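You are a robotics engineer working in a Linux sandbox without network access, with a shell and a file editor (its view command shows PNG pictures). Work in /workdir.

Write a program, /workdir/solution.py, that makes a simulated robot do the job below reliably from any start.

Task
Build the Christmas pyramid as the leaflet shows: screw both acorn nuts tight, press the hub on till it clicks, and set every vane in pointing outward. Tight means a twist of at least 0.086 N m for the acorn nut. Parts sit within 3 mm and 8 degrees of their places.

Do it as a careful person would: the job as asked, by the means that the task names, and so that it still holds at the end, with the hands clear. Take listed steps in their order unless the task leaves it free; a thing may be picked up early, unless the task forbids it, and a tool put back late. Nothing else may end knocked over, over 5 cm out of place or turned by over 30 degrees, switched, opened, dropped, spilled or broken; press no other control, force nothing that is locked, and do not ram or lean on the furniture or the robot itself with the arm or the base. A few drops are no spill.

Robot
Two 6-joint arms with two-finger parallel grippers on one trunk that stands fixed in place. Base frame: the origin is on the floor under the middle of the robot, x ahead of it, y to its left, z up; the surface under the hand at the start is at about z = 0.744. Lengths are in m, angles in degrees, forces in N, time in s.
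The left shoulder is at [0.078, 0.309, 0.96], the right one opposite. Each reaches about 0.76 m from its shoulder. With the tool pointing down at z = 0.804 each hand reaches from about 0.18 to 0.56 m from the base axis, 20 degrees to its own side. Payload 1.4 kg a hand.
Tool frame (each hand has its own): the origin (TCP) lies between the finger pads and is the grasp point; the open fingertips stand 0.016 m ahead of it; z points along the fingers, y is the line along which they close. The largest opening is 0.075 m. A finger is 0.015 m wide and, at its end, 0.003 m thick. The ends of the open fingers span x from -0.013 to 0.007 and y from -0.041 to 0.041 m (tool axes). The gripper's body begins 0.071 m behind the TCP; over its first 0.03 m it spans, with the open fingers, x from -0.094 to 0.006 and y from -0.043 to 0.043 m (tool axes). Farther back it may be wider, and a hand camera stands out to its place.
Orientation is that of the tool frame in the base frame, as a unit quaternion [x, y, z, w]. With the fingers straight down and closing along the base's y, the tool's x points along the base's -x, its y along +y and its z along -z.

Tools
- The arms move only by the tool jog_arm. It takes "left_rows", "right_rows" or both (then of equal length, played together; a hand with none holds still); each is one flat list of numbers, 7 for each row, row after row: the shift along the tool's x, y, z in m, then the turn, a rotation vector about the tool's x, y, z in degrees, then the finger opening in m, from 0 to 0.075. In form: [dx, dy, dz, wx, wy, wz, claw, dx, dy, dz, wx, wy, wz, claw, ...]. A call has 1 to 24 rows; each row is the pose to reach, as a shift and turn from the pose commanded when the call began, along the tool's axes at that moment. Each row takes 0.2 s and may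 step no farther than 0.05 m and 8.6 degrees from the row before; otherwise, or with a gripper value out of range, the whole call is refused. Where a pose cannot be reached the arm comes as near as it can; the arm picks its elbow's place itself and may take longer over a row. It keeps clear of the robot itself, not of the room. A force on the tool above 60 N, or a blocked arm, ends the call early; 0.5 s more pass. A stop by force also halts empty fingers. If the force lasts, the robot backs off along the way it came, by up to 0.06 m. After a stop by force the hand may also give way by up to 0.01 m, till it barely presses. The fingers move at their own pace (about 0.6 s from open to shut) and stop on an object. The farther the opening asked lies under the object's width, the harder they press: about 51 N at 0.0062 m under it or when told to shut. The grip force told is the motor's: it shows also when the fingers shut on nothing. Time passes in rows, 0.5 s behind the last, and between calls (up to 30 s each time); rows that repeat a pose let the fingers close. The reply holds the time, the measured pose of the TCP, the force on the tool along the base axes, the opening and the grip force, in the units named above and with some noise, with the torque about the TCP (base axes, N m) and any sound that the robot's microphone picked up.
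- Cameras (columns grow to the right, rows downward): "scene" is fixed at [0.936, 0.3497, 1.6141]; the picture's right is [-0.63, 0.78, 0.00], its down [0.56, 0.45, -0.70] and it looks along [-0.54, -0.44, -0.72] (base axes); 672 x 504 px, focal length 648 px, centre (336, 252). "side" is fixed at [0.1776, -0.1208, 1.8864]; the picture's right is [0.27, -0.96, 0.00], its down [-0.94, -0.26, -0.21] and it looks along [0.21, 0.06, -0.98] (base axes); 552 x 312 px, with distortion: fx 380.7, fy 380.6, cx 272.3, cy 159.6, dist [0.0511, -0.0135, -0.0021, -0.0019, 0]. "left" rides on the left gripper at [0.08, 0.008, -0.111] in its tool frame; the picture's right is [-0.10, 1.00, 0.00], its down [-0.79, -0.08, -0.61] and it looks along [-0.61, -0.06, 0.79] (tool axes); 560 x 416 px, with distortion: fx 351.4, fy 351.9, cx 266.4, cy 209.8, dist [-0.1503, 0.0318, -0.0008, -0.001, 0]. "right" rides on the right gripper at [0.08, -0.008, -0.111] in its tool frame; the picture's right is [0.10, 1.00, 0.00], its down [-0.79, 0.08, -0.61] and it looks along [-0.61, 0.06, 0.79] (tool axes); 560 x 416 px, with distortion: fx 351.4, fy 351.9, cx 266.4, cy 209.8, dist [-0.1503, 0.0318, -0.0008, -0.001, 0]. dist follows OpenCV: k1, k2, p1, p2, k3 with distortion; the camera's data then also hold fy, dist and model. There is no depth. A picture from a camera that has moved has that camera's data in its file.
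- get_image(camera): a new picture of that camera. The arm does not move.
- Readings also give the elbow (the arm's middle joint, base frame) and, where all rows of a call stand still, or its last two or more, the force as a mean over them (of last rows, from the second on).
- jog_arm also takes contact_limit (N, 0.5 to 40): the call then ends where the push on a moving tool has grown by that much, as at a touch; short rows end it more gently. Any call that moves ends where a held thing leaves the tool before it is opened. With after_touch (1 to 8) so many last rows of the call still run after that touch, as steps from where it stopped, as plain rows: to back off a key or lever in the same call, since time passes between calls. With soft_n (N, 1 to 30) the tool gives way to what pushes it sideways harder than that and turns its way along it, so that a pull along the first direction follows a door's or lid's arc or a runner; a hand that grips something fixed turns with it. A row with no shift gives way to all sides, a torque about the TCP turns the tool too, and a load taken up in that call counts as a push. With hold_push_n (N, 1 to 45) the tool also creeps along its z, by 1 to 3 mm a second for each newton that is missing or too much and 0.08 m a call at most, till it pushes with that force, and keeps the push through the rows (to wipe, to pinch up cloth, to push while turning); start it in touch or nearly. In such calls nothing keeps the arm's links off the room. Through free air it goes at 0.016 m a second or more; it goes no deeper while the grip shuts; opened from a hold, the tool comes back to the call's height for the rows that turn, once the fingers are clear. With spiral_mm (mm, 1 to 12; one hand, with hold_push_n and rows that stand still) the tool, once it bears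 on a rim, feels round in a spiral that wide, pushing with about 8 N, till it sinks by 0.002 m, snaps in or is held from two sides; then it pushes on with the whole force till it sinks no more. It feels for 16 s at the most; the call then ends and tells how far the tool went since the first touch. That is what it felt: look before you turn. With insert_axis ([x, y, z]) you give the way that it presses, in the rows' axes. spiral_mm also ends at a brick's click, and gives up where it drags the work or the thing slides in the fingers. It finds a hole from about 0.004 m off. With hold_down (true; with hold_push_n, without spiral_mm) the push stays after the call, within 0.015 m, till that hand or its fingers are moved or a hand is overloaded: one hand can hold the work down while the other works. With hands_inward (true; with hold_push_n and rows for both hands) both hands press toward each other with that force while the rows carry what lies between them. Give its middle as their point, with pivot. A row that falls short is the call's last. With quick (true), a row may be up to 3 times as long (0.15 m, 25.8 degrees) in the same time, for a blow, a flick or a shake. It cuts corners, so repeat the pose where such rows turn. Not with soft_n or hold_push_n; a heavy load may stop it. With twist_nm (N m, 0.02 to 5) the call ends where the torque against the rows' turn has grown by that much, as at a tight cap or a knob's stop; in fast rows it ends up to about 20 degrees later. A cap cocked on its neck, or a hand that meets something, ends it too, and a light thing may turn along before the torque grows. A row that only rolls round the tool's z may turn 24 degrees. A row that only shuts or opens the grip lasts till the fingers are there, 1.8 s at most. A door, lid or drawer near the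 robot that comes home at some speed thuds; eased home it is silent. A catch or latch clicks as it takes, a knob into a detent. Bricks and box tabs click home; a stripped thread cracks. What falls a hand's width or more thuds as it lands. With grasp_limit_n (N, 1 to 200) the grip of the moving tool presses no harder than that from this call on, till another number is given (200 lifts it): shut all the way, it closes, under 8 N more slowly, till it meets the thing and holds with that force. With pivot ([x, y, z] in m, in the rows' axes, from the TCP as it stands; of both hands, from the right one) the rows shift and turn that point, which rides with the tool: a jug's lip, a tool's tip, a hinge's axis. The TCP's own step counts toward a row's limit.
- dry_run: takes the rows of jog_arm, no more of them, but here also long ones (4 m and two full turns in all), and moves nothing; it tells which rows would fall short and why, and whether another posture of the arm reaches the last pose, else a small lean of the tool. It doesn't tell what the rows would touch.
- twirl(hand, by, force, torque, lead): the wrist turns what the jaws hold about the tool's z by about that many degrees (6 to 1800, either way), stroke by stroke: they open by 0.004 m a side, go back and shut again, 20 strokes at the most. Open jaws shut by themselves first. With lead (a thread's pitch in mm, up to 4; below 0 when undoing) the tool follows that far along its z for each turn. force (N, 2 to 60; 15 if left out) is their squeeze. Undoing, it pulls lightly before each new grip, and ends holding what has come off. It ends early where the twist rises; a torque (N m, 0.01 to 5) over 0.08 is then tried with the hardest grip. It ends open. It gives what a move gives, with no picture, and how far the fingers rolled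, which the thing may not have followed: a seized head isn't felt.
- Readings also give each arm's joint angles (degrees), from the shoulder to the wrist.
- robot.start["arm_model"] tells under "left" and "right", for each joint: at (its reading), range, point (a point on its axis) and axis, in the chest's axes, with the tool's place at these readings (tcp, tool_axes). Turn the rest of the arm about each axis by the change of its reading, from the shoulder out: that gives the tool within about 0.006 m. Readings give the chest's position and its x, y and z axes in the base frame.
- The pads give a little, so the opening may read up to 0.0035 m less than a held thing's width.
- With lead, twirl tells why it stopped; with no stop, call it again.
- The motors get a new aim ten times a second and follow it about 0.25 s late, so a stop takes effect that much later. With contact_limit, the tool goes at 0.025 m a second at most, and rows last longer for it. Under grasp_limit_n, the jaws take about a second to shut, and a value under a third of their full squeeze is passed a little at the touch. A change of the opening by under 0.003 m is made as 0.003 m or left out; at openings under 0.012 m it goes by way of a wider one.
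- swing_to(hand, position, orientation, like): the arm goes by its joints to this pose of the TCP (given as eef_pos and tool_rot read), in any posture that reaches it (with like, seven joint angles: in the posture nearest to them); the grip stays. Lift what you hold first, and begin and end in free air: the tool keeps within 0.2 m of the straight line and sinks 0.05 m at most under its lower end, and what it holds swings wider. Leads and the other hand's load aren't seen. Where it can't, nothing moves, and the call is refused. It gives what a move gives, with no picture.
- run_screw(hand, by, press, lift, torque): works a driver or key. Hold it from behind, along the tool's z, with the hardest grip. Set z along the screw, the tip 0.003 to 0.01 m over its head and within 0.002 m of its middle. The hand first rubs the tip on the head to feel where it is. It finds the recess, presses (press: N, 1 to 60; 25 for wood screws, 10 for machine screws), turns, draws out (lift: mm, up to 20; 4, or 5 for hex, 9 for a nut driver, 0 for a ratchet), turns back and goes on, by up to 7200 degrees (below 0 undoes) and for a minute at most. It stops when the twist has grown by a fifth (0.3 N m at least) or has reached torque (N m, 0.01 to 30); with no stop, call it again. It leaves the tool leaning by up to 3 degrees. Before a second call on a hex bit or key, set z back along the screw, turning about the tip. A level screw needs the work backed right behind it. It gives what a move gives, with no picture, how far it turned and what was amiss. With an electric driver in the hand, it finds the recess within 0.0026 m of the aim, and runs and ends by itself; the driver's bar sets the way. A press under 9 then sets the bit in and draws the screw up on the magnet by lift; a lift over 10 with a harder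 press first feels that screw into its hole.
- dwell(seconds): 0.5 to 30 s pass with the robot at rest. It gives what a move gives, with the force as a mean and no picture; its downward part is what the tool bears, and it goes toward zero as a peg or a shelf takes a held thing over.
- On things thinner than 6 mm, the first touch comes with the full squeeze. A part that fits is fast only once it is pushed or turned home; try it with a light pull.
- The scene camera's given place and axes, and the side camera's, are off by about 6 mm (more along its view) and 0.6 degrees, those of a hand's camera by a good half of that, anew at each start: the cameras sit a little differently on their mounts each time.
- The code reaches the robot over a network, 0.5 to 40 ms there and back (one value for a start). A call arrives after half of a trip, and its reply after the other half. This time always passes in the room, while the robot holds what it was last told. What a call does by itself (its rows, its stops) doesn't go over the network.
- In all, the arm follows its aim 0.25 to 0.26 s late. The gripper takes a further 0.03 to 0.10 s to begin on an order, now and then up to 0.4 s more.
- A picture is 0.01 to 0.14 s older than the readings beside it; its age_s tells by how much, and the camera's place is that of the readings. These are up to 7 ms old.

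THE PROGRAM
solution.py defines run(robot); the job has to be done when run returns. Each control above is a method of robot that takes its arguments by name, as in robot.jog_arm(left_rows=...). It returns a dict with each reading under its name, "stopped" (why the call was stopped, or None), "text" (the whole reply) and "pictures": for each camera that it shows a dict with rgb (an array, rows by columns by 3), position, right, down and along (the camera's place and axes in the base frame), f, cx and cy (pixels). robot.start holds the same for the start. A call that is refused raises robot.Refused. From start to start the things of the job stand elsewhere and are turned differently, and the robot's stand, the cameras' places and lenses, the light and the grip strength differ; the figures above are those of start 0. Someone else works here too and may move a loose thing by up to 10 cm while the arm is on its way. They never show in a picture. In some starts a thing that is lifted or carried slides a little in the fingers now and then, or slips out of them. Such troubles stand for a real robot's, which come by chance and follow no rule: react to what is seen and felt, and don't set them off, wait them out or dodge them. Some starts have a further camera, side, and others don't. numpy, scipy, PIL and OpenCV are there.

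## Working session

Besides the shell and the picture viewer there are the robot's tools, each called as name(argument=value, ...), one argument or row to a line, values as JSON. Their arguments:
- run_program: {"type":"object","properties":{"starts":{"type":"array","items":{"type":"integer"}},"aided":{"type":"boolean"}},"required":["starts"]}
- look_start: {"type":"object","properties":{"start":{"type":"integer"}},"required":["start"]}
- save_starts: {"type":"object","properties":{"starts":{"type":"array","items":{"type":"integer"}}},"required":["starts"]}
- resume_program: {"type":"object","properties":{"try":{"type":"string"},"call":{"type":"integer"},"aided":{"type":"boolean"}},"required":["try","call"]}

Start 0 reads:
t: 0.0
left_eef_pos: [0.2795, 0.4367, 0.9731]
left_tool_rot: [-0.002, 1.0, 0.006, -0.001]
left_ft_force: [0.3, 0.3, 0.1]
left_wrist_torque: [0.0, -0.03, -0.04]
left_gripper_width: 0.0751
left_grip_force: 0.1
left_joint angles: [-27.1, 5.2, 0.0, 100.7, 73.9, 90.7, -26.9]
left_elbow: [0.099, 0.32, 1.223]
right_eef_pos: [0.3448, -0.1957, 0.9766]
right_tool_rot: [-0.001, 1.0, -0.002, 0.005]
right_ft_force: [-0.7, -1.5, 0.5]
right_wrist_torque: [-0.04, 0.0, 0.01]
right_gripper_width: 0.0751
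right_grip_force: 0.0
right_joint angles: [17.8, 15.5, 0.0, 87.6, 76.4, 90.3, 17.7]
right_elbow: [0.146, -0.272, 1.2141]
chest position: [0.0001, 0.0, 0.96]
chest axes: [[1.0, 0.0, 0.0], [0.0, 1.0, 0.0], [0.0, 0.0, 1.0]]
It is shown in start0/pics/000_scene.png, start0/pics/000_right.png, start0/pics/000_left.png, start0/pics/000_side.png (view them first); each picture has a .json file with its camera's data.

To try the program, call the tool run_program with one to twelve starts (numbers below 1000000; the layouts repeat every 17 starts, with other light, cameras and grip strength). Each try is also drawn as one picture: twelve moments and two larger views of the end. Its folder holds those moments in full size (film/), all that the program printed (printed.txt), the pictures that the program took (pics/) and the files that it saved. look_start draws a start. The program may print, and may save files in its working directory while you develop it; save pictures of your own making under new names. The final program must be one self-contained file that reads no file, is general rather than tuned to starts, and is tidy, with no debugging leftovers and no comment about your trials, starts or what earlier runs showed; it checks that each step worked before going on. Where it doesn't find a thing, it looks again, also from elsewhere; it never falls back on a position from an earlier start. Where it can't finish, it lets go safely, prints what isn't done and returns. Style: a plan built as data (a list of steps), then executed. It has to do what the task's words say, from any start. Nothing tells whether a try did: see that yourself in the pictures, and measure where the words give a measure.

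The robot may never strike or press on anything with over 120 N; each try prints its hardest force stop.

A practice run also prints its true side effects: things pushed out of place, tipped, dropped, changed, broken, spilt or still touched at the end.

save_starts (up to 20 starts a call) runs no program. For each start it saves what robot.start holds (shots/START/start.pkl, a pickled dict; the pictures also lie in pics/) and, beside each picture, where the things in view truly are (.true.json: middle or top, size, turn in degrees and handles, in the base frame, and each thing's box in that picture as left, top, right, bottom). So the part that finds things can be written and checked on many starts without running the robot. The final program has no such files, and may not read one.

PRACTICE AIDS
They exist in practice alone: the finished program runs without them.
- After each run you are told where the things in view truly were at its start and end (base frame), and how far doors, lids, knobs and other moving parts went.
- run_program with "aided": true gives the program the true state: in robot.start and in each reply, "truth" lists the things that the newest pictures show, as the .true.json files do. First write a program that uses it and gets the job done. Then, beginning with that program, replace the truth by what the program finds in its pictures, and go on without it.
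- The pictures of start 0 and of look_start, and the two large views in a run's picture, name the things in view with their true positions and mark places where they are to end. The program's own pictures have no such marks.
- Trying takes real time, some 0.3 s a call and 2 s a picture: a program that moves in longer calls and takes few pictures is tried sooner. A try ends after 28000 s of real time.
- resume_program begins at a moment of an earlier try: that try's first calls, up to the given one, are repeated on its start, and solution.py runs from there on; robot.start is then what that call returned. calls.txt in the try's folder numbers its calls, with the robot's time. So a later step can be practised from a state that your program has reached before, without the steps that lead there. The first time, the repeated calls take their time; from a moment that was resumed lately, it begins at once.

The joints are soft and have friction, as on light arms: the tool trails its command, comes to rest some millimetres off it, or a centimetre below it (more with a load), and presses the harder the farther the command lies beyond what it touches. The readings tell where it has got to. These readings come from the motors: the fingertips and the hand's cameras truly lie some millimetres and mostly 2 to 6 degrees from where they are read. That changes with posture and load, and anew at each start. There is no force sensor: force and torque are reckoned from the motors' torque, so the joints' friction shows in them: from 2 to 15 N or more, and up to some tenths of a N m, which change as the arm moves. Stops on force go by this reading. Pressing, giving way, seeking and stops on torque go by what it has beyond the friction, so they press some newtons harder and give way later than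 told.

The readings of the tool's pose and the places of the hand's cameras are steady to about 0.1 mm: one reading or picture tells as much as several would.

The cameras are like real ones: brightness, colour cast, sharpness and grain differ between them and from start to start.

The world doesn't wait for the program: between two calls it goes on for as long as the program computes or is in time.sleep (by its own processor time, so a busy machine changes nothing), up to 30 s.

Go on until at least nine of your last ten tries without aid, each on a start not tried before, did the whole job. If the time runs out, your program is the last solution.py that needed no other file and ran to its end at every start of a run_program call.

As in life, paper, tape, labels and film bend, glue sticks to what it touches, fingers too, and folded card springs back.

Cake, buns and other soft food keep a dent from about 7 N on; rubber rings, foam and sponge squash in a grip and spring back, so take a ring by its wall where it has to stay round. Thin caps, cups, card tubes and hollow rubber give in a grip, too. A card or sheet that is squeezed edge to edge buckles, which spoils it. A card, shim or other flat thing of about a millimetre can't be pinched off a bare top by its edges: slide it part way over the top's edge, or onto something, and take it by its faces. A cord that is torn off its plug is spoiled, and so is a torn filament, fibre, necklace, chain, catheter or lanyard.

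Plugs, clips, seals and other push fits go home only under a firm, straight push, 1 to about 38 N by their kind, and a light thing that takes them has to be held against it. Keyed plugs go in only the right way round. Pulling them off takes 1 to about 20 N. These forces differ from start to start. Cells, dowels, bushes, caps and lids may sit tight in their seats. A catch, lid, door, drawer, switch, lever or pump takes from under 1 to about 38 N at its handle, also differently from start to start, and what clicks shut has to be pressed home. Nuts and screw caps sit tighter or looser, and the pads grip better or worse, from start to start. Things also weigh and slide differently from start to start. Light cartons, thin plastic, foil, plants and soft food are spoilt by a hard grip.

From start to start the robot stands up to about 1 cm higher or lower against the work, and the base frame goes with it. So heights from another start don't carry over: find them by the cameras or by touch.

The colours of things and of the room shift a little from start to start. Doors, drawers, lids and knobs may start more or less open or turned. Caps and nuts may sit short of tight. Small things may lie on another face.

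```bash
cd /workdir; ls -laR . | head -60; for f in start0/pics/*.json; do echo $f; cat $f; echo; done; nproc; free -g; python3 -V
```

```text
.:
total 16
drwxr-xr-x  4 agent agent 4096 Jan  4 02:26 .
drwxr-xr-x 22 root  root  4096 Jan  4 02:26 ..
drwxr-xr-x  2 agent agent 4096 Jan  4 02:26 pics
drwxr-xr-x  3 agent agent 4096 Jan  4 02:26 start0

./pics:
total 8
drwxr-xr-x 2 agent agent 4096 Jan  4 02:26 .
drwxr-xr-x 4 agent agent 4096 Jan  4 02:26 ..

./start0:
total 12
drwxr-xr-x 3 agent agent 4096 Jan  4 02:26 .
drwxr-xr-x 4 agent agent 4096 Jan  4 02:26 ..
drwxr-xr-x 2 agent agent 4096 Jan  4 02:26 pics

./start0/pics:
total 1464
drwxr-xr-x 2 agent agent   4096 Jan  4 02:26 .
drwxr-xr-x 3 agent agent   4096 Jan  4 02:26 ..
-rw-r--r-- 1 agent agent    277 Jan  1  1970 000_left.json
-rw-r--r-- 1 agent agent 293532 Jan  1  1970 000_left.png
-rw-r--r-- 1 agent agent    278 Jan  1  1970 000_right.json
-rw-r--r-- 1 agent agent 313183 Jan  1  1970 000_right.png
-rw-r--r-- 1 agent agent    196 Jan  1  1970 000_scene.json
-rw-r--r-- 1 agent agent 594106 Jan  1  1970 000_scene.png
-rw-r--r-- 1 agent agent    277 Jan  1  1970 000_side.json
-rw-r--r-- 1 agent agent 263199 Jan  1  1970 000_side.png
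start0/pics/000_left.json
{"position": [0.1982, 0.4425, 1.0842], "right": [0.097, 0.9952, 0.0137], "down": [0.7879, -0.0852, 0.6099], "along": [0.6081, -0.0483, -0.7923], "f": 351.4, "cx": 266.4, "cy": 209.8, "fy": 351.9, "dist": [-0.1503, 0.0318, -0.0008, -0.001, 0], "model": "radial", "age_s": 0.038}
start0/pics/000_right.json
{"position": [0.2636, -0.2038, 1.0864], "right": [-0.0962, 0.9954, -0.0022], "down": [0.7807, 0.0768, 0.6201], "along": [0.6174, 0.058, -0.7845], "f": 351.4, "cx": 266.4, "cy": 209.8, "fy": 351.9, "dist": [-0.1503, 0.0318, -0.0008, -0.001, 0], "model": "radial", "age_s": 0.022}
start0/pics/000_scene.json
{"position": [0.936, 0.3497, 1.6141], "right": [-0.6259, 0.7799, 0.0], "down": [0.5593, 0.4488, -0.697], "along": [-0.5436, -0.4362, -0.7171], "f": 647.6, "cx": 336.0, "cy": 252.0, "age_s": 0.074}
start0/pics/000_side.json
{"position": [0.1776, -0.1208, 1.8864], "right": [0.2668, -0.9638, 0.0], "down": [-0.9416, -0.2607, -0.213], "along": [0.2053, 0.0568, -0.977], "f": 380.7, "cx": 272.3, "cy": 159.6, "fy": 380.6, "dist": [0.0511, -0.0135, -0.0021, -0.0019, 0], "model": "radial", "age_s": 0.125}
2
               total        used        free      shared  buff/cache   available
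Mem:               3           0           3           0           0           3
Swap:              0           0           0
Python 3.13.15
```

View /workdir/start0/pics/000_scene.png

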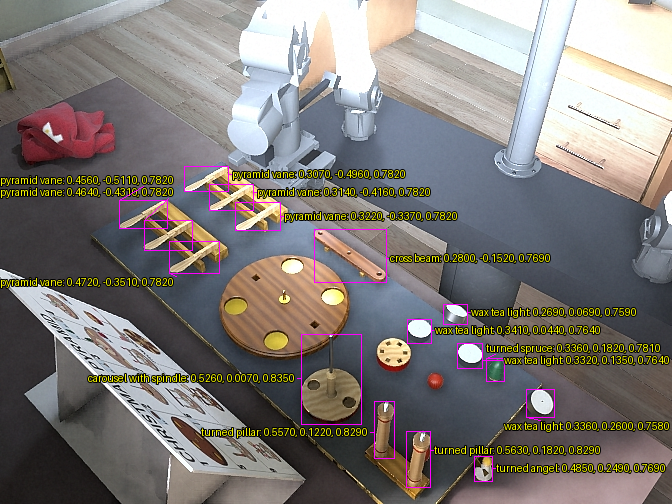

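View /workdir/start0/pics/000_right.png

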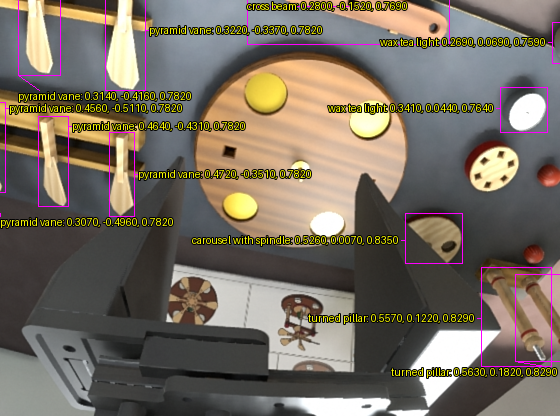

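View /workdir/start0/pics/000_left.png

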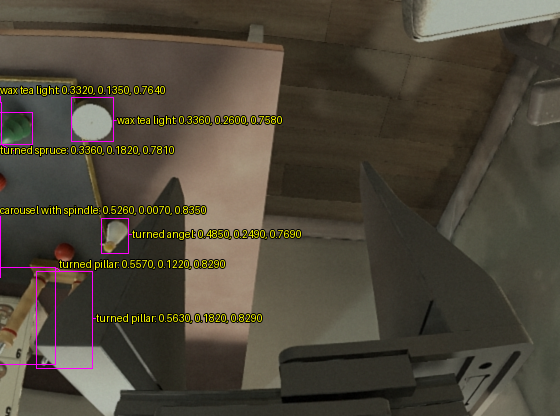

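View /workdir/start0/pics/000_side.png

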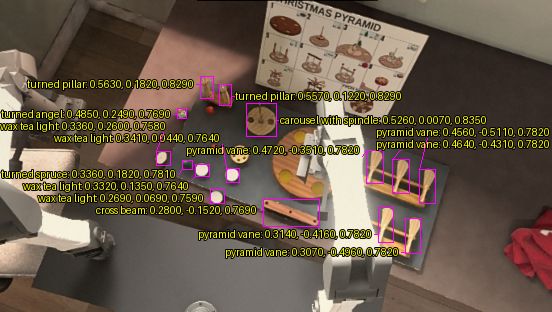

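save_starts(
  starts=[0,1,2,3,4,5,6,7,8,9,10,11,12,13,14,15,16],
)

```text
shots/0: start.pkl, pics/000_scene.true.json, pics/000_right.true.json, pics/000_left.true.json, pics/000_side.true.json
shots/1: start.pkl, pics/000_scene.true.json, pics/000_right.true.json, pics/000_left.true.json, pics/000_side.true.json
shots/2: start.pkl, pics/000_scene.true.json, pics/000_right.true.json, pics/000_left.true.json, pics/000_side.true.json
shots/3: start.pkl, pics/000_scene.true.json, pics/000_right.true.json, pics/000_left.true.json, pics/000_side.true.json
shots/4: start.pkl, pics/000_scene.true.json, pics/000_right.true.json, pics/000_left.true.json, pics/000_side.true.json
shots/5: start.pkl, pics/000_scene.true.json, pics/000_right.true.json, pics/000_left.true.json, pics/000_side.true.json
shots/6: start.pkl, pics/000_scene.true.json, pics/000_right.true.json, pics/000_left.true.json, pics/000_side.true.json
shots/7: start.pkl, pics/000_scene.true.json, pics/000_right.true.json, pics/000_left.true.json, pics/000_side.true.json
shots/8: start.pkl, pics/000_scene.true.json, pics/000_right.true.json, pics/000_left.true.json, pics/000_side.true.json
shots/9: start.pkl, pics/000_scene.true.json, pics/000_right.true.json, pics/000_left.true.json, pics/000_side.true.json
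shots/10: start.pkl, pics/000_scene.true.json, pics/000_right.true.json, pics/000_left.true.json, pics/000_side.true.json
shots/11: start.pkl, pics/000_scene.true.json, pics/000_right.true.json, pics/000_left.true.json, pics/000_side.true.json
shots/12: start.pkl, pics/000_scene.true.json, pics/000_right.true.json, pics/000_left.true.json, pics/000_side.true.json
shots/13: start.pkl, pics/000_scene.true.json, pics/000_right.true.json, pics/000_left.true.json, pics/000_side.true.json
shots/14: start.pkl, pics/000_scene.true.json, pics/000_right.true.json, pics/000_left.true.json, pics/000_side.true.json
shots/15: start.pkl, pics/000_scene.true.json, pics/000_right.true.json, pics/000_left.true.json, pics/000_side.true.json
shots/16: start.pkl, pics/000_scene.true.json, pics/000_right.true.json, pics/000_left.true.json, pics/000_side.true.json
```

```bash
cd /workdir; ls shots/0 shots/0/pics; cat shots/0/pics/000_scene.true.json; echo; python3 -c "
import pickle
d=pickle.load(open('shots/0/start.pkl','rb'))
for k,v in d.items():
    if k=='pictures':
        for c,p in v.items(): print(c,{a:(b if a!='rgb' else b.shape) for a,b in p.items()})
    else: print(k,':',v)
"; pip list 2>/dev/null; which gcc g++ cc clang
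```

```text
shots/0:
pics
start.pkl

shots/0/pics:
000_left.json
000_left.png
000_left.true.json
000_right.json
000_right.png
000_right.true.json
000_scene.json
000_scene.png
000_scene.true.json
000_side.json
000_side.png
000_side.true.json
{"time_s": 0.0, "things": [{"name": "carousel with spindle", "centre": [0.526, 0.007, 0.835], "size": [0.092, 0.092, 0.157], "yaw": -171.0, "tilt": 0, "foot_top_z": [0.756, 0.913], "box": [301, 334, 361, 424]}, {"name": "turned angel", "centre": [0.485, 0.249, 0.769], "size": [0.025, 0.025, 0.048], "yaw": -110.0, "tilt": 0, "foot_top_z": [0.744, 0.793], "box": [474, 456, 492, 481]}, {"name": "turned spruce", "centre": [0.336, 0.182, 0.781], "size": [0.026, 0.026, 0.049], "yaw": 5.0, "tilt": 0, "foot_top_z": [0.756, 0.805], "box": [486, 358, 504, 381]}, {"name": "turned pillar", "centre": [0.557, 0.122, 0.829], "size": [0.021, 0.021, 0.142], "yaw": -96.0, "tilt": 0, "foot_top_z": [0.758, 0.9], "box": [374, 401, 394, 458]}, {"name": "turned pillar", "centre": [0.563, 0.182, 0.829], "size": [0.021, 0.021, 0.142], "yaw": -96.0, "tilt": 0, "foot_top_z": [0.758, 0.9], "box": [406, 431, 430, 487]}, {"name": "cross beam", "centre": [0.28, -0.152, 0.769], "size": [0.173, 0.025, 0.01], "yaw": -96.0, "tilt": 0, "foot_top_z": [0.764, 0.774], "box": [314, 229, 386, 282]}, {"name": "pyramid vane", "centre": [0.472, -0.351, 0.782], "size": [0.101, 0.038, 0.031], "yaw": -6.0, "tilt": 0, "foot_top_z": [0.766, 0.798], "box": [169, 241, 219, 273]}, {"name": "pyramid vane", "centre": [0.464, -0.431, 0.782], "size": [0.101, 0.038, 0.031], "yaw": -6.0, "tilt": 0, "foot_top_z": [0.766, 0.798], "box": [144, 220, 192, 250]}, {"name": "pyramid vane", "centre": [0.456, -0.511, 0.782], "size": [0.101, 0.038, 0.031], "yaw": -6.0, "tilt": 0, "foot_top_z": [0.766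, 0.798], "box": [119, 200, 167, 228]}, {"name": "pyramid vane", "centre": [0.322, -0.337, 0.782], "size": [0.101, 0.038, 0.031], "yaw": -6.0, "tilt": 0, "foot_top_z": [0.766, 0.798], "box": [235, 202, 280, 230]}, {"name": "pyramid vane", "centre": [0.314, -0.416, 0.782], "size": [0.101, 0.038, 0.031], "yaw": -6.0, "tilt": 0, "foot_top_z": [0.766, 0.798], "box": [209, 184, 253, 210]}, {"name": "pyramid vane", "centre": [0.307, -0.496, 0.782], "size": [0.101, 0.038, 0.031], "yaw": -6.0, "tilt": 0, "foot_top_z": [0.766, 0.798], "box": [184, 166, 228, 191]}, {"name": "wax tea light", "centre": [0.341, 0.044, 0.764], "size": [0.038, 0.038, 0.016], "yaw": 177.0, "tilt": 0, "foot_top_z": [0.756, 0.772], "box": [407, 319, 431, 343]}, {"name": "wax tea light", "centre": [0.269, 0.069, 0.759], "size": [0.038, 0.038, 0.016], "yaw": -146.0, "tilt": 26, "foot_top_z": [0.74, 0.778], "box": [443, 304, 467, 324]}, {"name": "wax tea light", "centre": [0.332, 0.135, 0.764], "size": [0.038, 0.038, 0.016], "yaw": -96.0, "tilt": 0, "foot_top_z": [0.756, 0.772], "box": [457, 343, 482, 368]}, {"name": "wax tea light", "centre": [0.336, 0.26, 0.758], "size": [0.038, 0.038, 0.016], "yaw": -126.0, "tilt": 22, "foot_top_z": [0.741, 0.776], "box": [526, 389, 554, 417]}]}
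stopped : None
text : t: 0.0
left_eef_pos: [0.2795, 0.4367, 0.9731]
left_tool_rot: [-0.002, 1.0, 0.006, -0.001]
left_ft_force: [0.3, 0.3, 0.1]
left_wrist_torque: [0.0, -0.03, -0.04]
left_gripper_width: 0.0751
left_grip_force: 0.1
left_joint angles: [-27.1, 5.2, 0.0, 100.7, 73.9, 90.7, -26.9]
left_elbow: [0.099, 0.32, 1.223]
right_eef_pos: [0.3448, -0.1957, 0.9766]
right_tool_rot: [-0.001, 1.0, -0.002, 0.005]
right_ft_force: [-0.7, -1.5, 0.5]
right_wrist_torque: [-0.04, 0.0, 0.01]
right_gripper_width: 0.0751
right_grip_force: 0.0
right_joint angles: [17.8, 15.5, 0.0, 87.6, 76.4, 90.3, 17.7]
right_elbow: [0.146, -0.272, 1.2141]
chest position: [0.0001, 0.0, 0.96]
chest axes: [[1.0, 0.0, 0.0], [0.0, 1.0, 0.0], [0.0, 0.0, 1.0]]
t : 0.0
left_eef_pos : [0.2795, 0.4367, 0.9731]
left_tool_rot : [-0.002, 1.0, 0.006, -0.001]
left_ft_force : [0.3, 0.3, 0.1]
left_wrist_torque : [0.0, -0.03, -0.04]
left_gripper_width : 0.0751
left_grip_force : 0.1
left_joint angles : [-27.1, 5.2, 0.0, 100.7, 73.9, 90.7, -26.9]
left_elbow : [0.099, 0.32, 1.223]
right_eef_pos : [0.3448, -0.1957, 0.9766]
right_tool_rot : [-0.001, 1.0, -0.002, 0.005]
right_ft_force : [-0.7, -1.5, 0.5]
right_wrist_torque : [-0.04, 0.0, 0.01]
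right_gripper_width : 0.0751
right_grip_force : 0.0
right_joint angles : [17.8, 15.5, 0.0, 87.6, 76.4, 90.3, 17.7]
right_elbow : [0.146, -0.272, 1.2141]
chest position : [0.0001, 0.0, 0.96]
chest axes : [[1.0, 0.0, 0.0], [0.0, 1.0, 0.0], [0.0, 0.0, 1.0]]
scene {'position': array([0.936 , 0.3497, 1.6141]), 'right': array([-0.6259,  0.7799,  0.    ]), 'down': array([ 0.5593,  0.4488, -0.697 ]), 'along': array([-0.5436, -0.4362, -0.7171]), 'f': 647.6, 'cx': 336.0, 'cy': 252.0, 'age_s': 0.074, 'rgb': (504, 672, 3)}
right {'position': array([ 0.2636, -0.2038,  1.0864]), 'right': array([-0.0962,  0.9954, -0.0022]), 'down': array([0.7807, 0.0768, 0.6201]), 'along': array([ 0.6174,  0.058 , -0.7845]), 'f': 351.4, 'cx': 266.4, 'cy': 209.8, 'fy': 351.9, 'dist': array([-0.1503,  0.0318, -0.0008, -0.001 ,  0.    ]), 'model': 'radial', 'age_s': 0.022, 'rgb': (416, 560, 3)}
left {'position': array([0.1982, 0.4425, 1.0842]), 'right': array([0.097 , 0.9952, 0.0137]), 'down': array([ 0.7879, -0.0852,  0.6099]), 'along': array([ 0.6081, -0.0483, -0.7923]), 'f': 351.4, 'cx': 266.4, 'cy': 209.8, 'fy': 351.9, 'dist': array([-0.1503,  0.0318, -0.0008, -0.001 ,  0.    ]), 'model': 'radial', 'age_s': 0.038, 'rgb': (416, 560, 3)}
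side {'position': array([ 0.1776, -0.1208,  1.8864]), 'right': array([ 0.2668, -0.9638,  0.    ]), 'down': array([-0.9416, -0.2607, -0.213 ]), 'along': array([ 0.2053,  0.0568, -0.977 ]), 'f': 380.7, 'cx': 272.3, 'cy': 159.6, 'fy': 380.6, 'dist': array([ 0.0511, -0.0135, -0.0021, -0.0019,  0.    ]), 'model': 'radial', 'age_s': 0.125, 'rgb': (312, 552, 3)}
arm_model : {'left': {'at': [-27.1, 5.2, 0.0, 100.7, 73.9, 90.65, -26.9], 'range': [[-148.0, 173.0], [-88.0, 118.0], [0.0, 0.0], [2.0, 175.0], [-88.0, 88.0], [2.0, 178.0], [-118.0, 118.0]], 'point': [[0.06, 0.3, -0.0409], [0.0778, 0.3091, 0.0], [0.0778, 0.3091, 0.0], [0.0991, 0.32, 0.2629], [0.3235, 0.4348, 0.2535], [0.3589, 0.4529, 0.1796], [0.3237, 0.4354, 0.1442]], 'axis': [[0.0, 0.0, -1.0], [-0.4555, 0.8902, 0.0], [0.0, 0.0, 0.0], [-0.4555, 0.8902, 0.0], [-0.4555, 0.8902, 0.0], [0.8902, 0.4555, 0.0036], [0.002, -0.0118, 0.9999]], 'slides': [False, False, False, False, False, False, False], 'tcp': [0.2794, 0.4367, 0.0133], 'tool_axes': [[-1.0, -0.0036, 0.0019], [-0.0035, 0.9999, 0.0118], [-0.002, 0.0118, -0.9999]]}, 'right': {'at': [17.8, 15.5, 0.0, 87.6, 76.44, 90.35, 17.69], 'range': [[-148.0, 173.0], [-88.0, 118.0], [0.0, 0.0], [2.0, 175.0], [-88.0, 88.0], [2.0, 178.0], [-118.0, 118.0]], 'point': [[0.06, -0.3, -0.0409], [0.079, -0.2939, 0.0], [0.079, -0.2939, 0.0], [0.1462, -0.2723, 0.2544], [0.3864, -0.1952, 0.2573], [0.4246, -0.183, 0.1837], [0.3873, -0.1952, 0.148]], 'axis': [[0.0, 0.0, 1.0], [-0.3056, 0.9522, 0.0], [0.0, 0.0, 0.0], [-0.3056, 0.9522, 0.0], [-0.3056, 0.9522, 0.0], [-0.9521, -0.3056, -0.0082], [0.0096, -0.0033, -0.9999]], 'slides': [False, False, False, False, False, False, False], 'tcp': [0.3446, -0.1957, 0.0166], 'tool_axes': [[-1.0, -0.0018, -0.0096], [-0.0017, 1.0, -0.0033], [0.0096, -0.0033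, -0.9999]]}}which: no gcc in (/usr/local/sbin:/usr/local/bin:/usr/sbin:/usr/bin:/sbin:/bin)
which: no g++ in (/usr/local/sbin:/usr/local/bin:/usr/sbin:/usr/bin:/sbin:/bin)
which: no cc in (/usr/local/sbin:/usr/local/bin:/usr/sbin:/usr/bin:/sbin:/bin)
which: no clang in (/usr/local/sbin:/usr/local/bin:/usr/sbin:/usr/bin:/sbin:/bin)
```

View /workdir/shots/0/pics/000_scene.png

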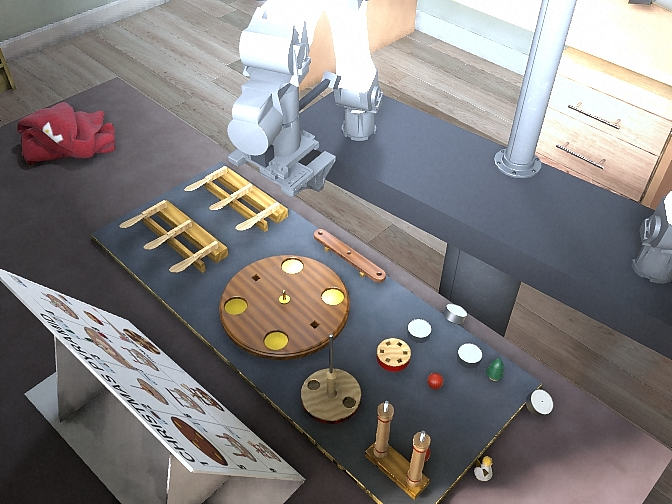

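```bash
cd /workdir; mkdir -p w; python3 -c "
import importlib
for m in 'numpy scipy PIL cv2 torch sklearn skimage matplotlib numba jax mujoco onnx'.split():
    try: print(m, importlib.import_module(m).__version__)
    except Exception as e: print(m,'--')
"; lscpu | head -40
cat > w/mont.py <<'E'
import cv2, numpy as np, sys
def mont(ims, cols, out, scale=1.0, labels=None):
    ims=[cv2.imread(i) if isinstance(i,str) else i for i in ims]
    ims=[cv2.resize(i,None,fx=scale,fy=scale,interpolation=cv2.INTER_AREA if scale<1 else cv2.INTER_CUBIC) for i in ims]
    h=max(i.shape[0] for i in ims); w=max(i.shape[1] for i in ims)
    rows=(len(ims)+cols-1)//cols
    M=np.zeros((rows*h,cols*w,3),np.uint8)
    for k,i in enumerate(ims):
        if i.ndim==2: i=cv2.cvtColor(i,cv2.COLOR_GRAY2BGR)
        r,c=divmod(k,cols); M[r*h:r*h+i.shape[0],c*w:c*w+i.shape[1]]=i
        if labels: cv2.putText(M,str(labels[k]),(c*w+4,r*h+16),cv2.FONT_HERSHEY_SIMPLEX,0.5,(0,255,0),1)
    cv2.imwrite(out,M)
if __name__=='__main__':
    out=sys.argv[1]; cols=int(sys.argv[2]); sc=float(sys.argv[3]); fs=sys.argv[4:]
    mont(fs,cols,out,sc,[f[-28:] for f in fs])
E
python3 w/mont.py w/a.png 3 1 shots/{1,2,3,4,5,6}/pics/000_scene.png
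python3 w/mont.py w/b.png 3 1 shots/{7,8,9,10,11,12}/pics/000_scene.png
python3 w/mont.py w/c.png 2 1 shots/{13,14,15,16}/pics/000_scene.png
```

```text
numpy 2.3.5
scipy 1.16.1
PIL 12.3.0
cv2 4.12.0
torch --
sklearn --
skimage --
matplotlib --
numba --
jax --
mujoco 3.10.0
onnx --bash: lscpu: command not found
```

View /workdir/w/a.png

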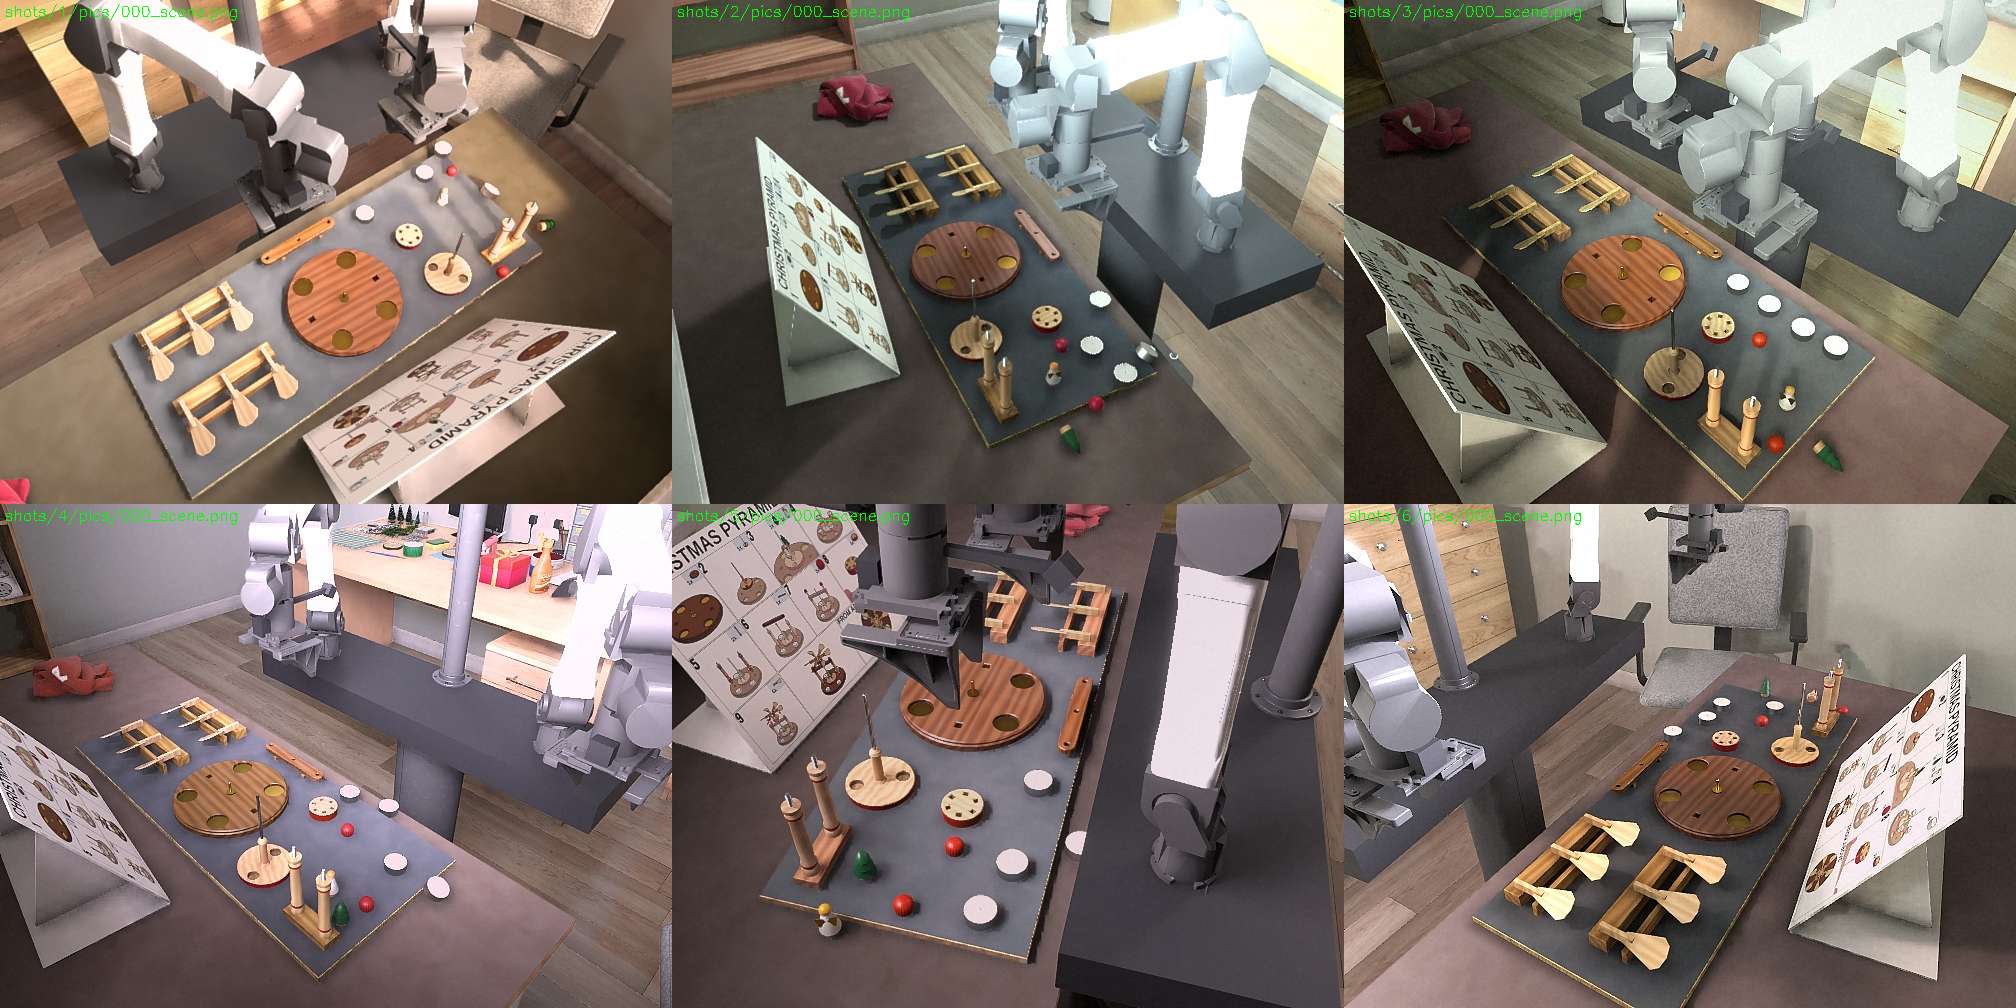

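View /workdir/w/b.png

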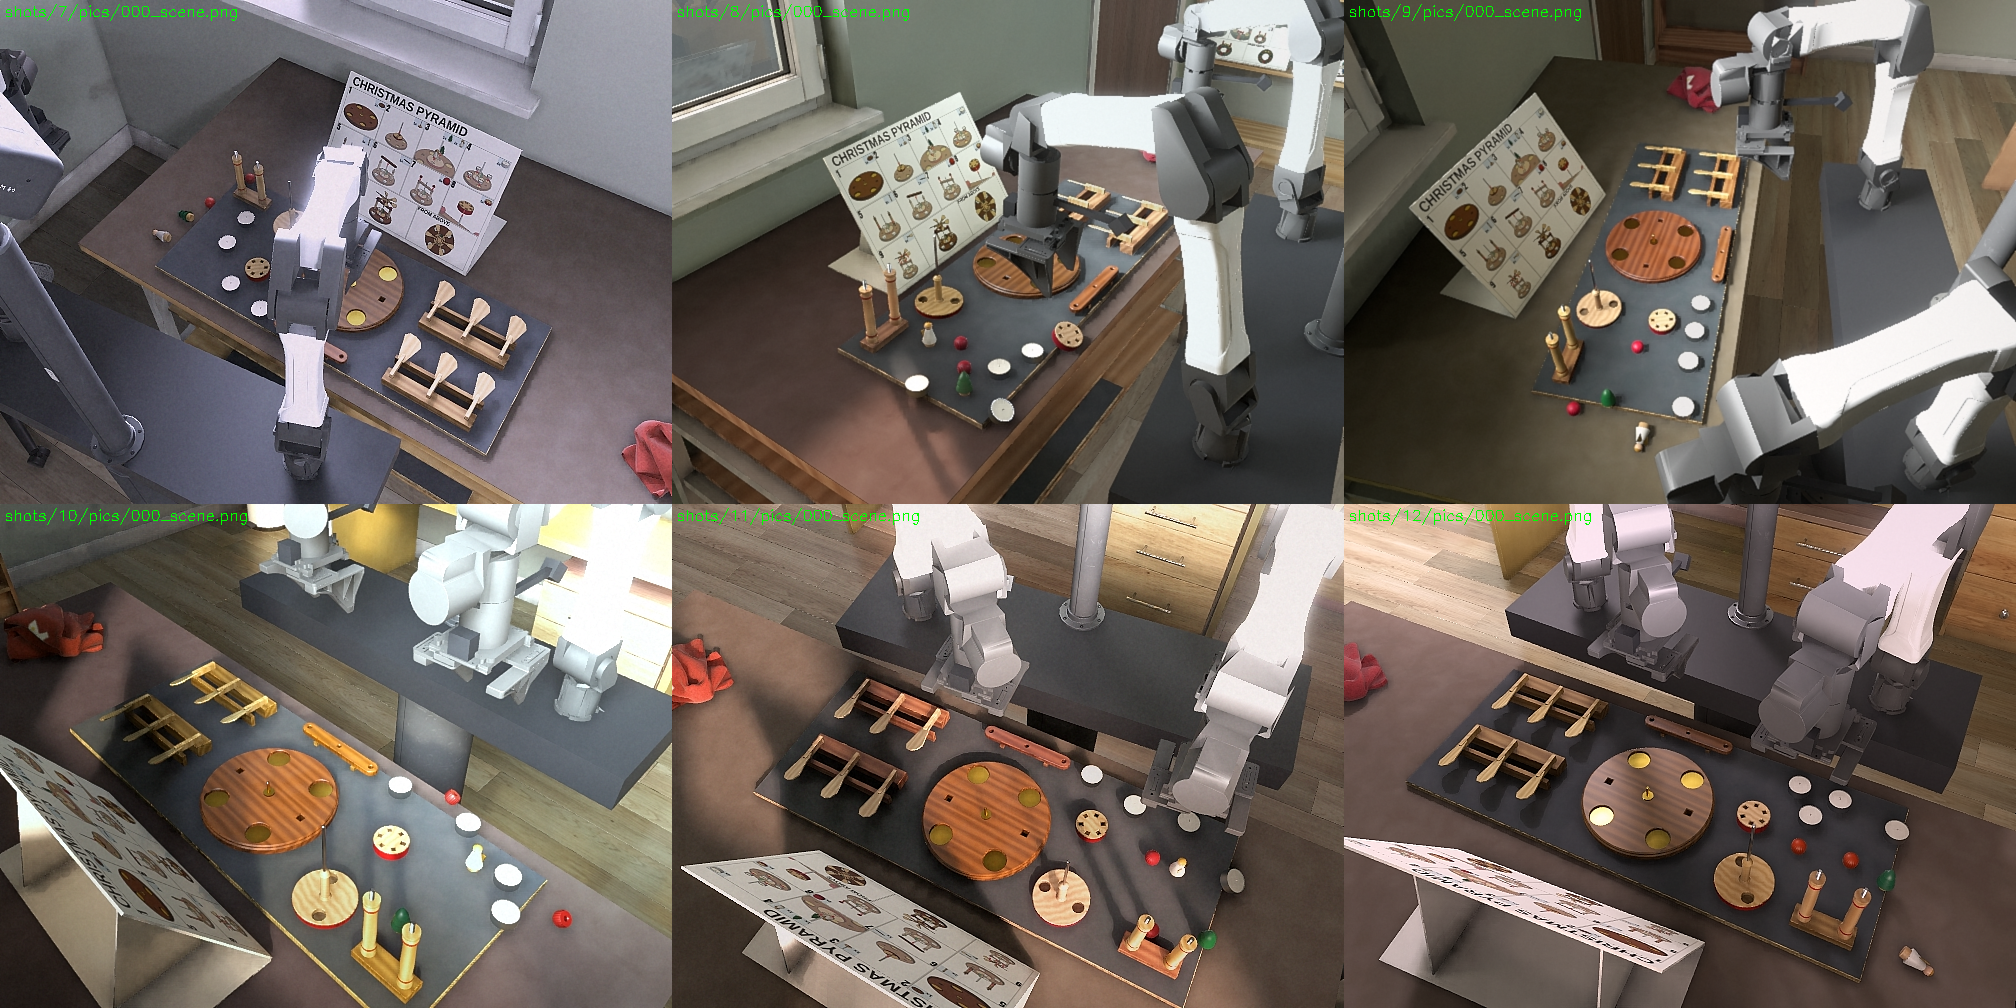

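View /workdir/w/c.png

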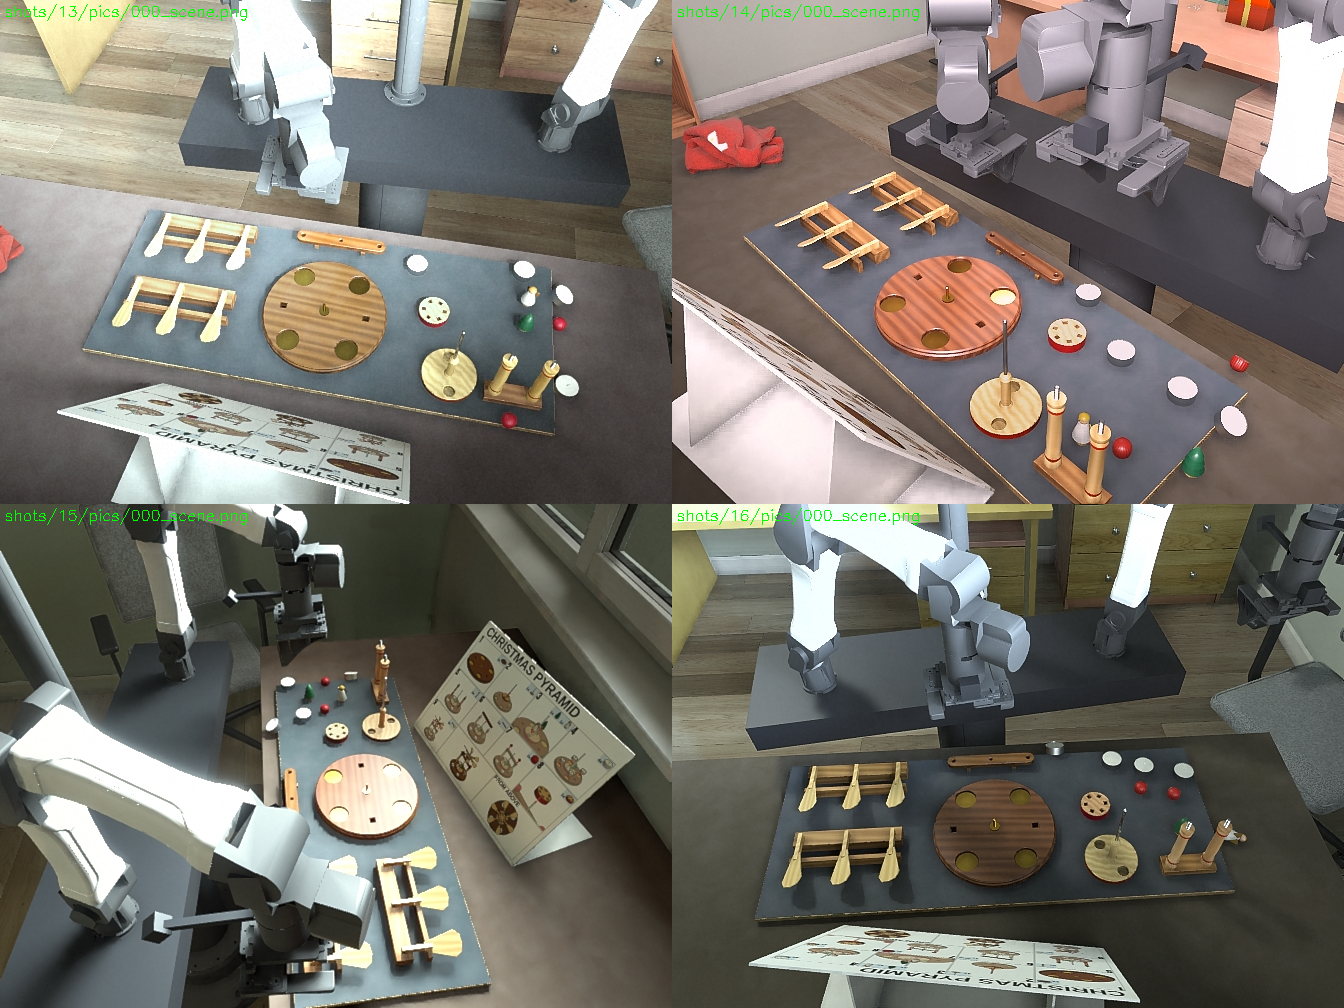

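look_start(
  start=5,
)

```text
t: 0.0
left_eef_pos: [0.3007, 0.2548, 1.0173]
left_tool_rot: [0.001, 1.0, -0.002, -0.001]
left_ft_force: [0.3, -0.2, -0.2]
left_wrist_torque: [0.02, 0.01, -0.01]
left_gripper_width: 0.0749
left_grip_force: 0.0
left_joint angles: [8.9, 4.0, 0.0, 92.0, 84.1, 89.8, 8.8]
left_elbow: [0.098, 0.294, 1.223]
right_eef_pos: [0.2721, -0.0281, 0.9668]
right_tool_rot: [-0.001, 1.0, 0.0, 0.004]
right_ft_force: [-1.3, -0.5, -0.4]
right_wrist_torque: [0.02, 0.0, 0.01]
right_gripper_width: 0.0749
right_grip_force: 0.1
right_joint angles: [46.8, 22.4, 0.0, 80.6, 76.8, 90.3, 46.7]
right_elbow: [0.142, -0.2119, 1.2041]
chest position: [-0.0, 0.0001, 0.9601]
chest axes: [[1.0, -0.0003, 0.0], [0.0003, 1.0, 0.0], [0.0, 0.0, 1.0]]
pictures: runs/002_start5/pics/000_scene.png, runs/002_start5/pics/000_right.png, runs/002_start5/pics/000_left.png, runs/002_start5/pics/000_side.png
```

```bash
cd /workdir; python3 w/mont.py w/a.png 2 1.3 runs/002_start5/pics/*.png
```

```text
(no output)
```

View /workdir/w/a.png

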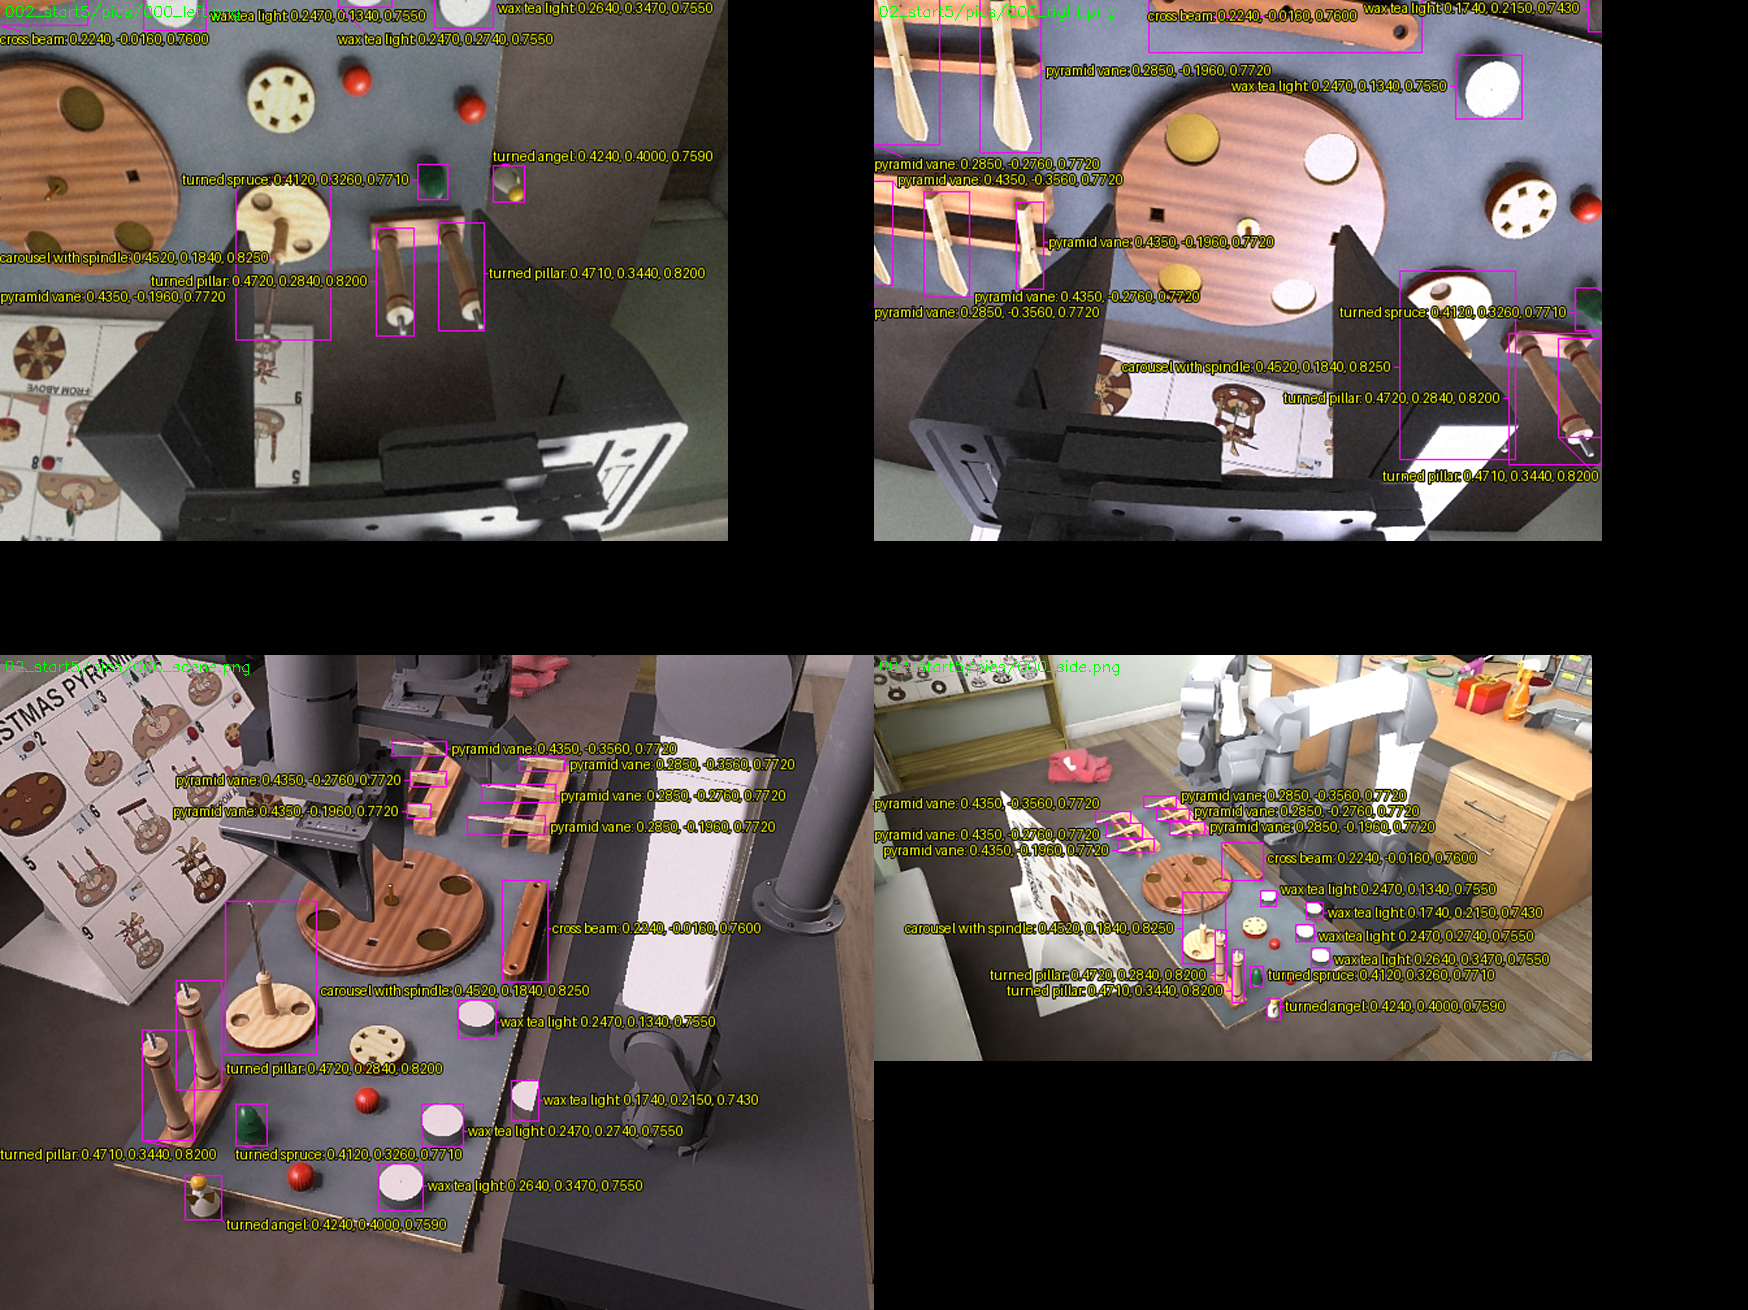

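```bash
cd /workdir; cat > solution.py <<'E'
import numpy as np, pickle, time, os
from scipy.spatial.transform import Rotation as Rot
def pose(r,h): return np.array(r[h+'_eef_pos']), Rot.from_quat(r[h+'_tool_rot'])
def run(robot):
    print(os.getcwd(), [a for a in dir(robot) if not a.startswith('_')])
    st={'r':robot.start}
    cmd={h:pose(robot.start,h) for h in('left','right')}
    def go(h,p,R,claw=0.075,**k):
        p0,R0=cmd[h]
        d=R0.inv().apply(np.array(p)-p0); w=np.degrees((R0.inv()*R).as_rotvec())
        n=int(max(1,np.ceil(np.linalg.norm(d)/0.03),np.ceil(np.linalg.norm(w)/8)))
        rows=[]
        for i in range(1,n+1): rows+=list(d*i/n)+list(w*i/n)+[claw]
        rows=[float(x) for x in rows]
        t=time.time()
        r=robot.jog_arm(**{h+'_rows':rows},**k)
        cmd[h]=(np.array(p),R)
        pm,Rm=pose(r,h)
        print(h,'t',r['t'],'err',np.round((pm-p)*1000,1),np.round(np.degrees((Rm*R.inv()).as_rotvec()),2),r['stopped'],r[h+'_ft_force'],r[h+'_joint angles'],list(r['pictures']),round(time.time()-t,2))
        return r
    D=Rot.from_quat([0,1,0,0])
    def ori(yaw,pitch): return Rot.from_euler('z',yaw,degrees=True)*Rot.from_euler('y',-pitch,degrees=True)*D
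    r=go('right',[0.45,-0.1,0.95],ori(0,15))
    print(r['text']); print(r.keys())
    print(robot.dry_run(right_rows=[0,0,0.5,0,0,0,0.07, -0.5,0,0,0,0,0,0.07]))
    r=robot.get_image(camera='right'); print(r['text']); print(r.keys())
    for y in(-0.13,-0.02,0.09):
      for x,z in((0.63,0.95),(0.57,0.85)):
        go('right',[x,y,z],ori(0,25))
        robot.get_image(camera='right')
    go('right',[0.4,-0.1,0.98],ori(0,0))
E
```

```text
(no output)
```

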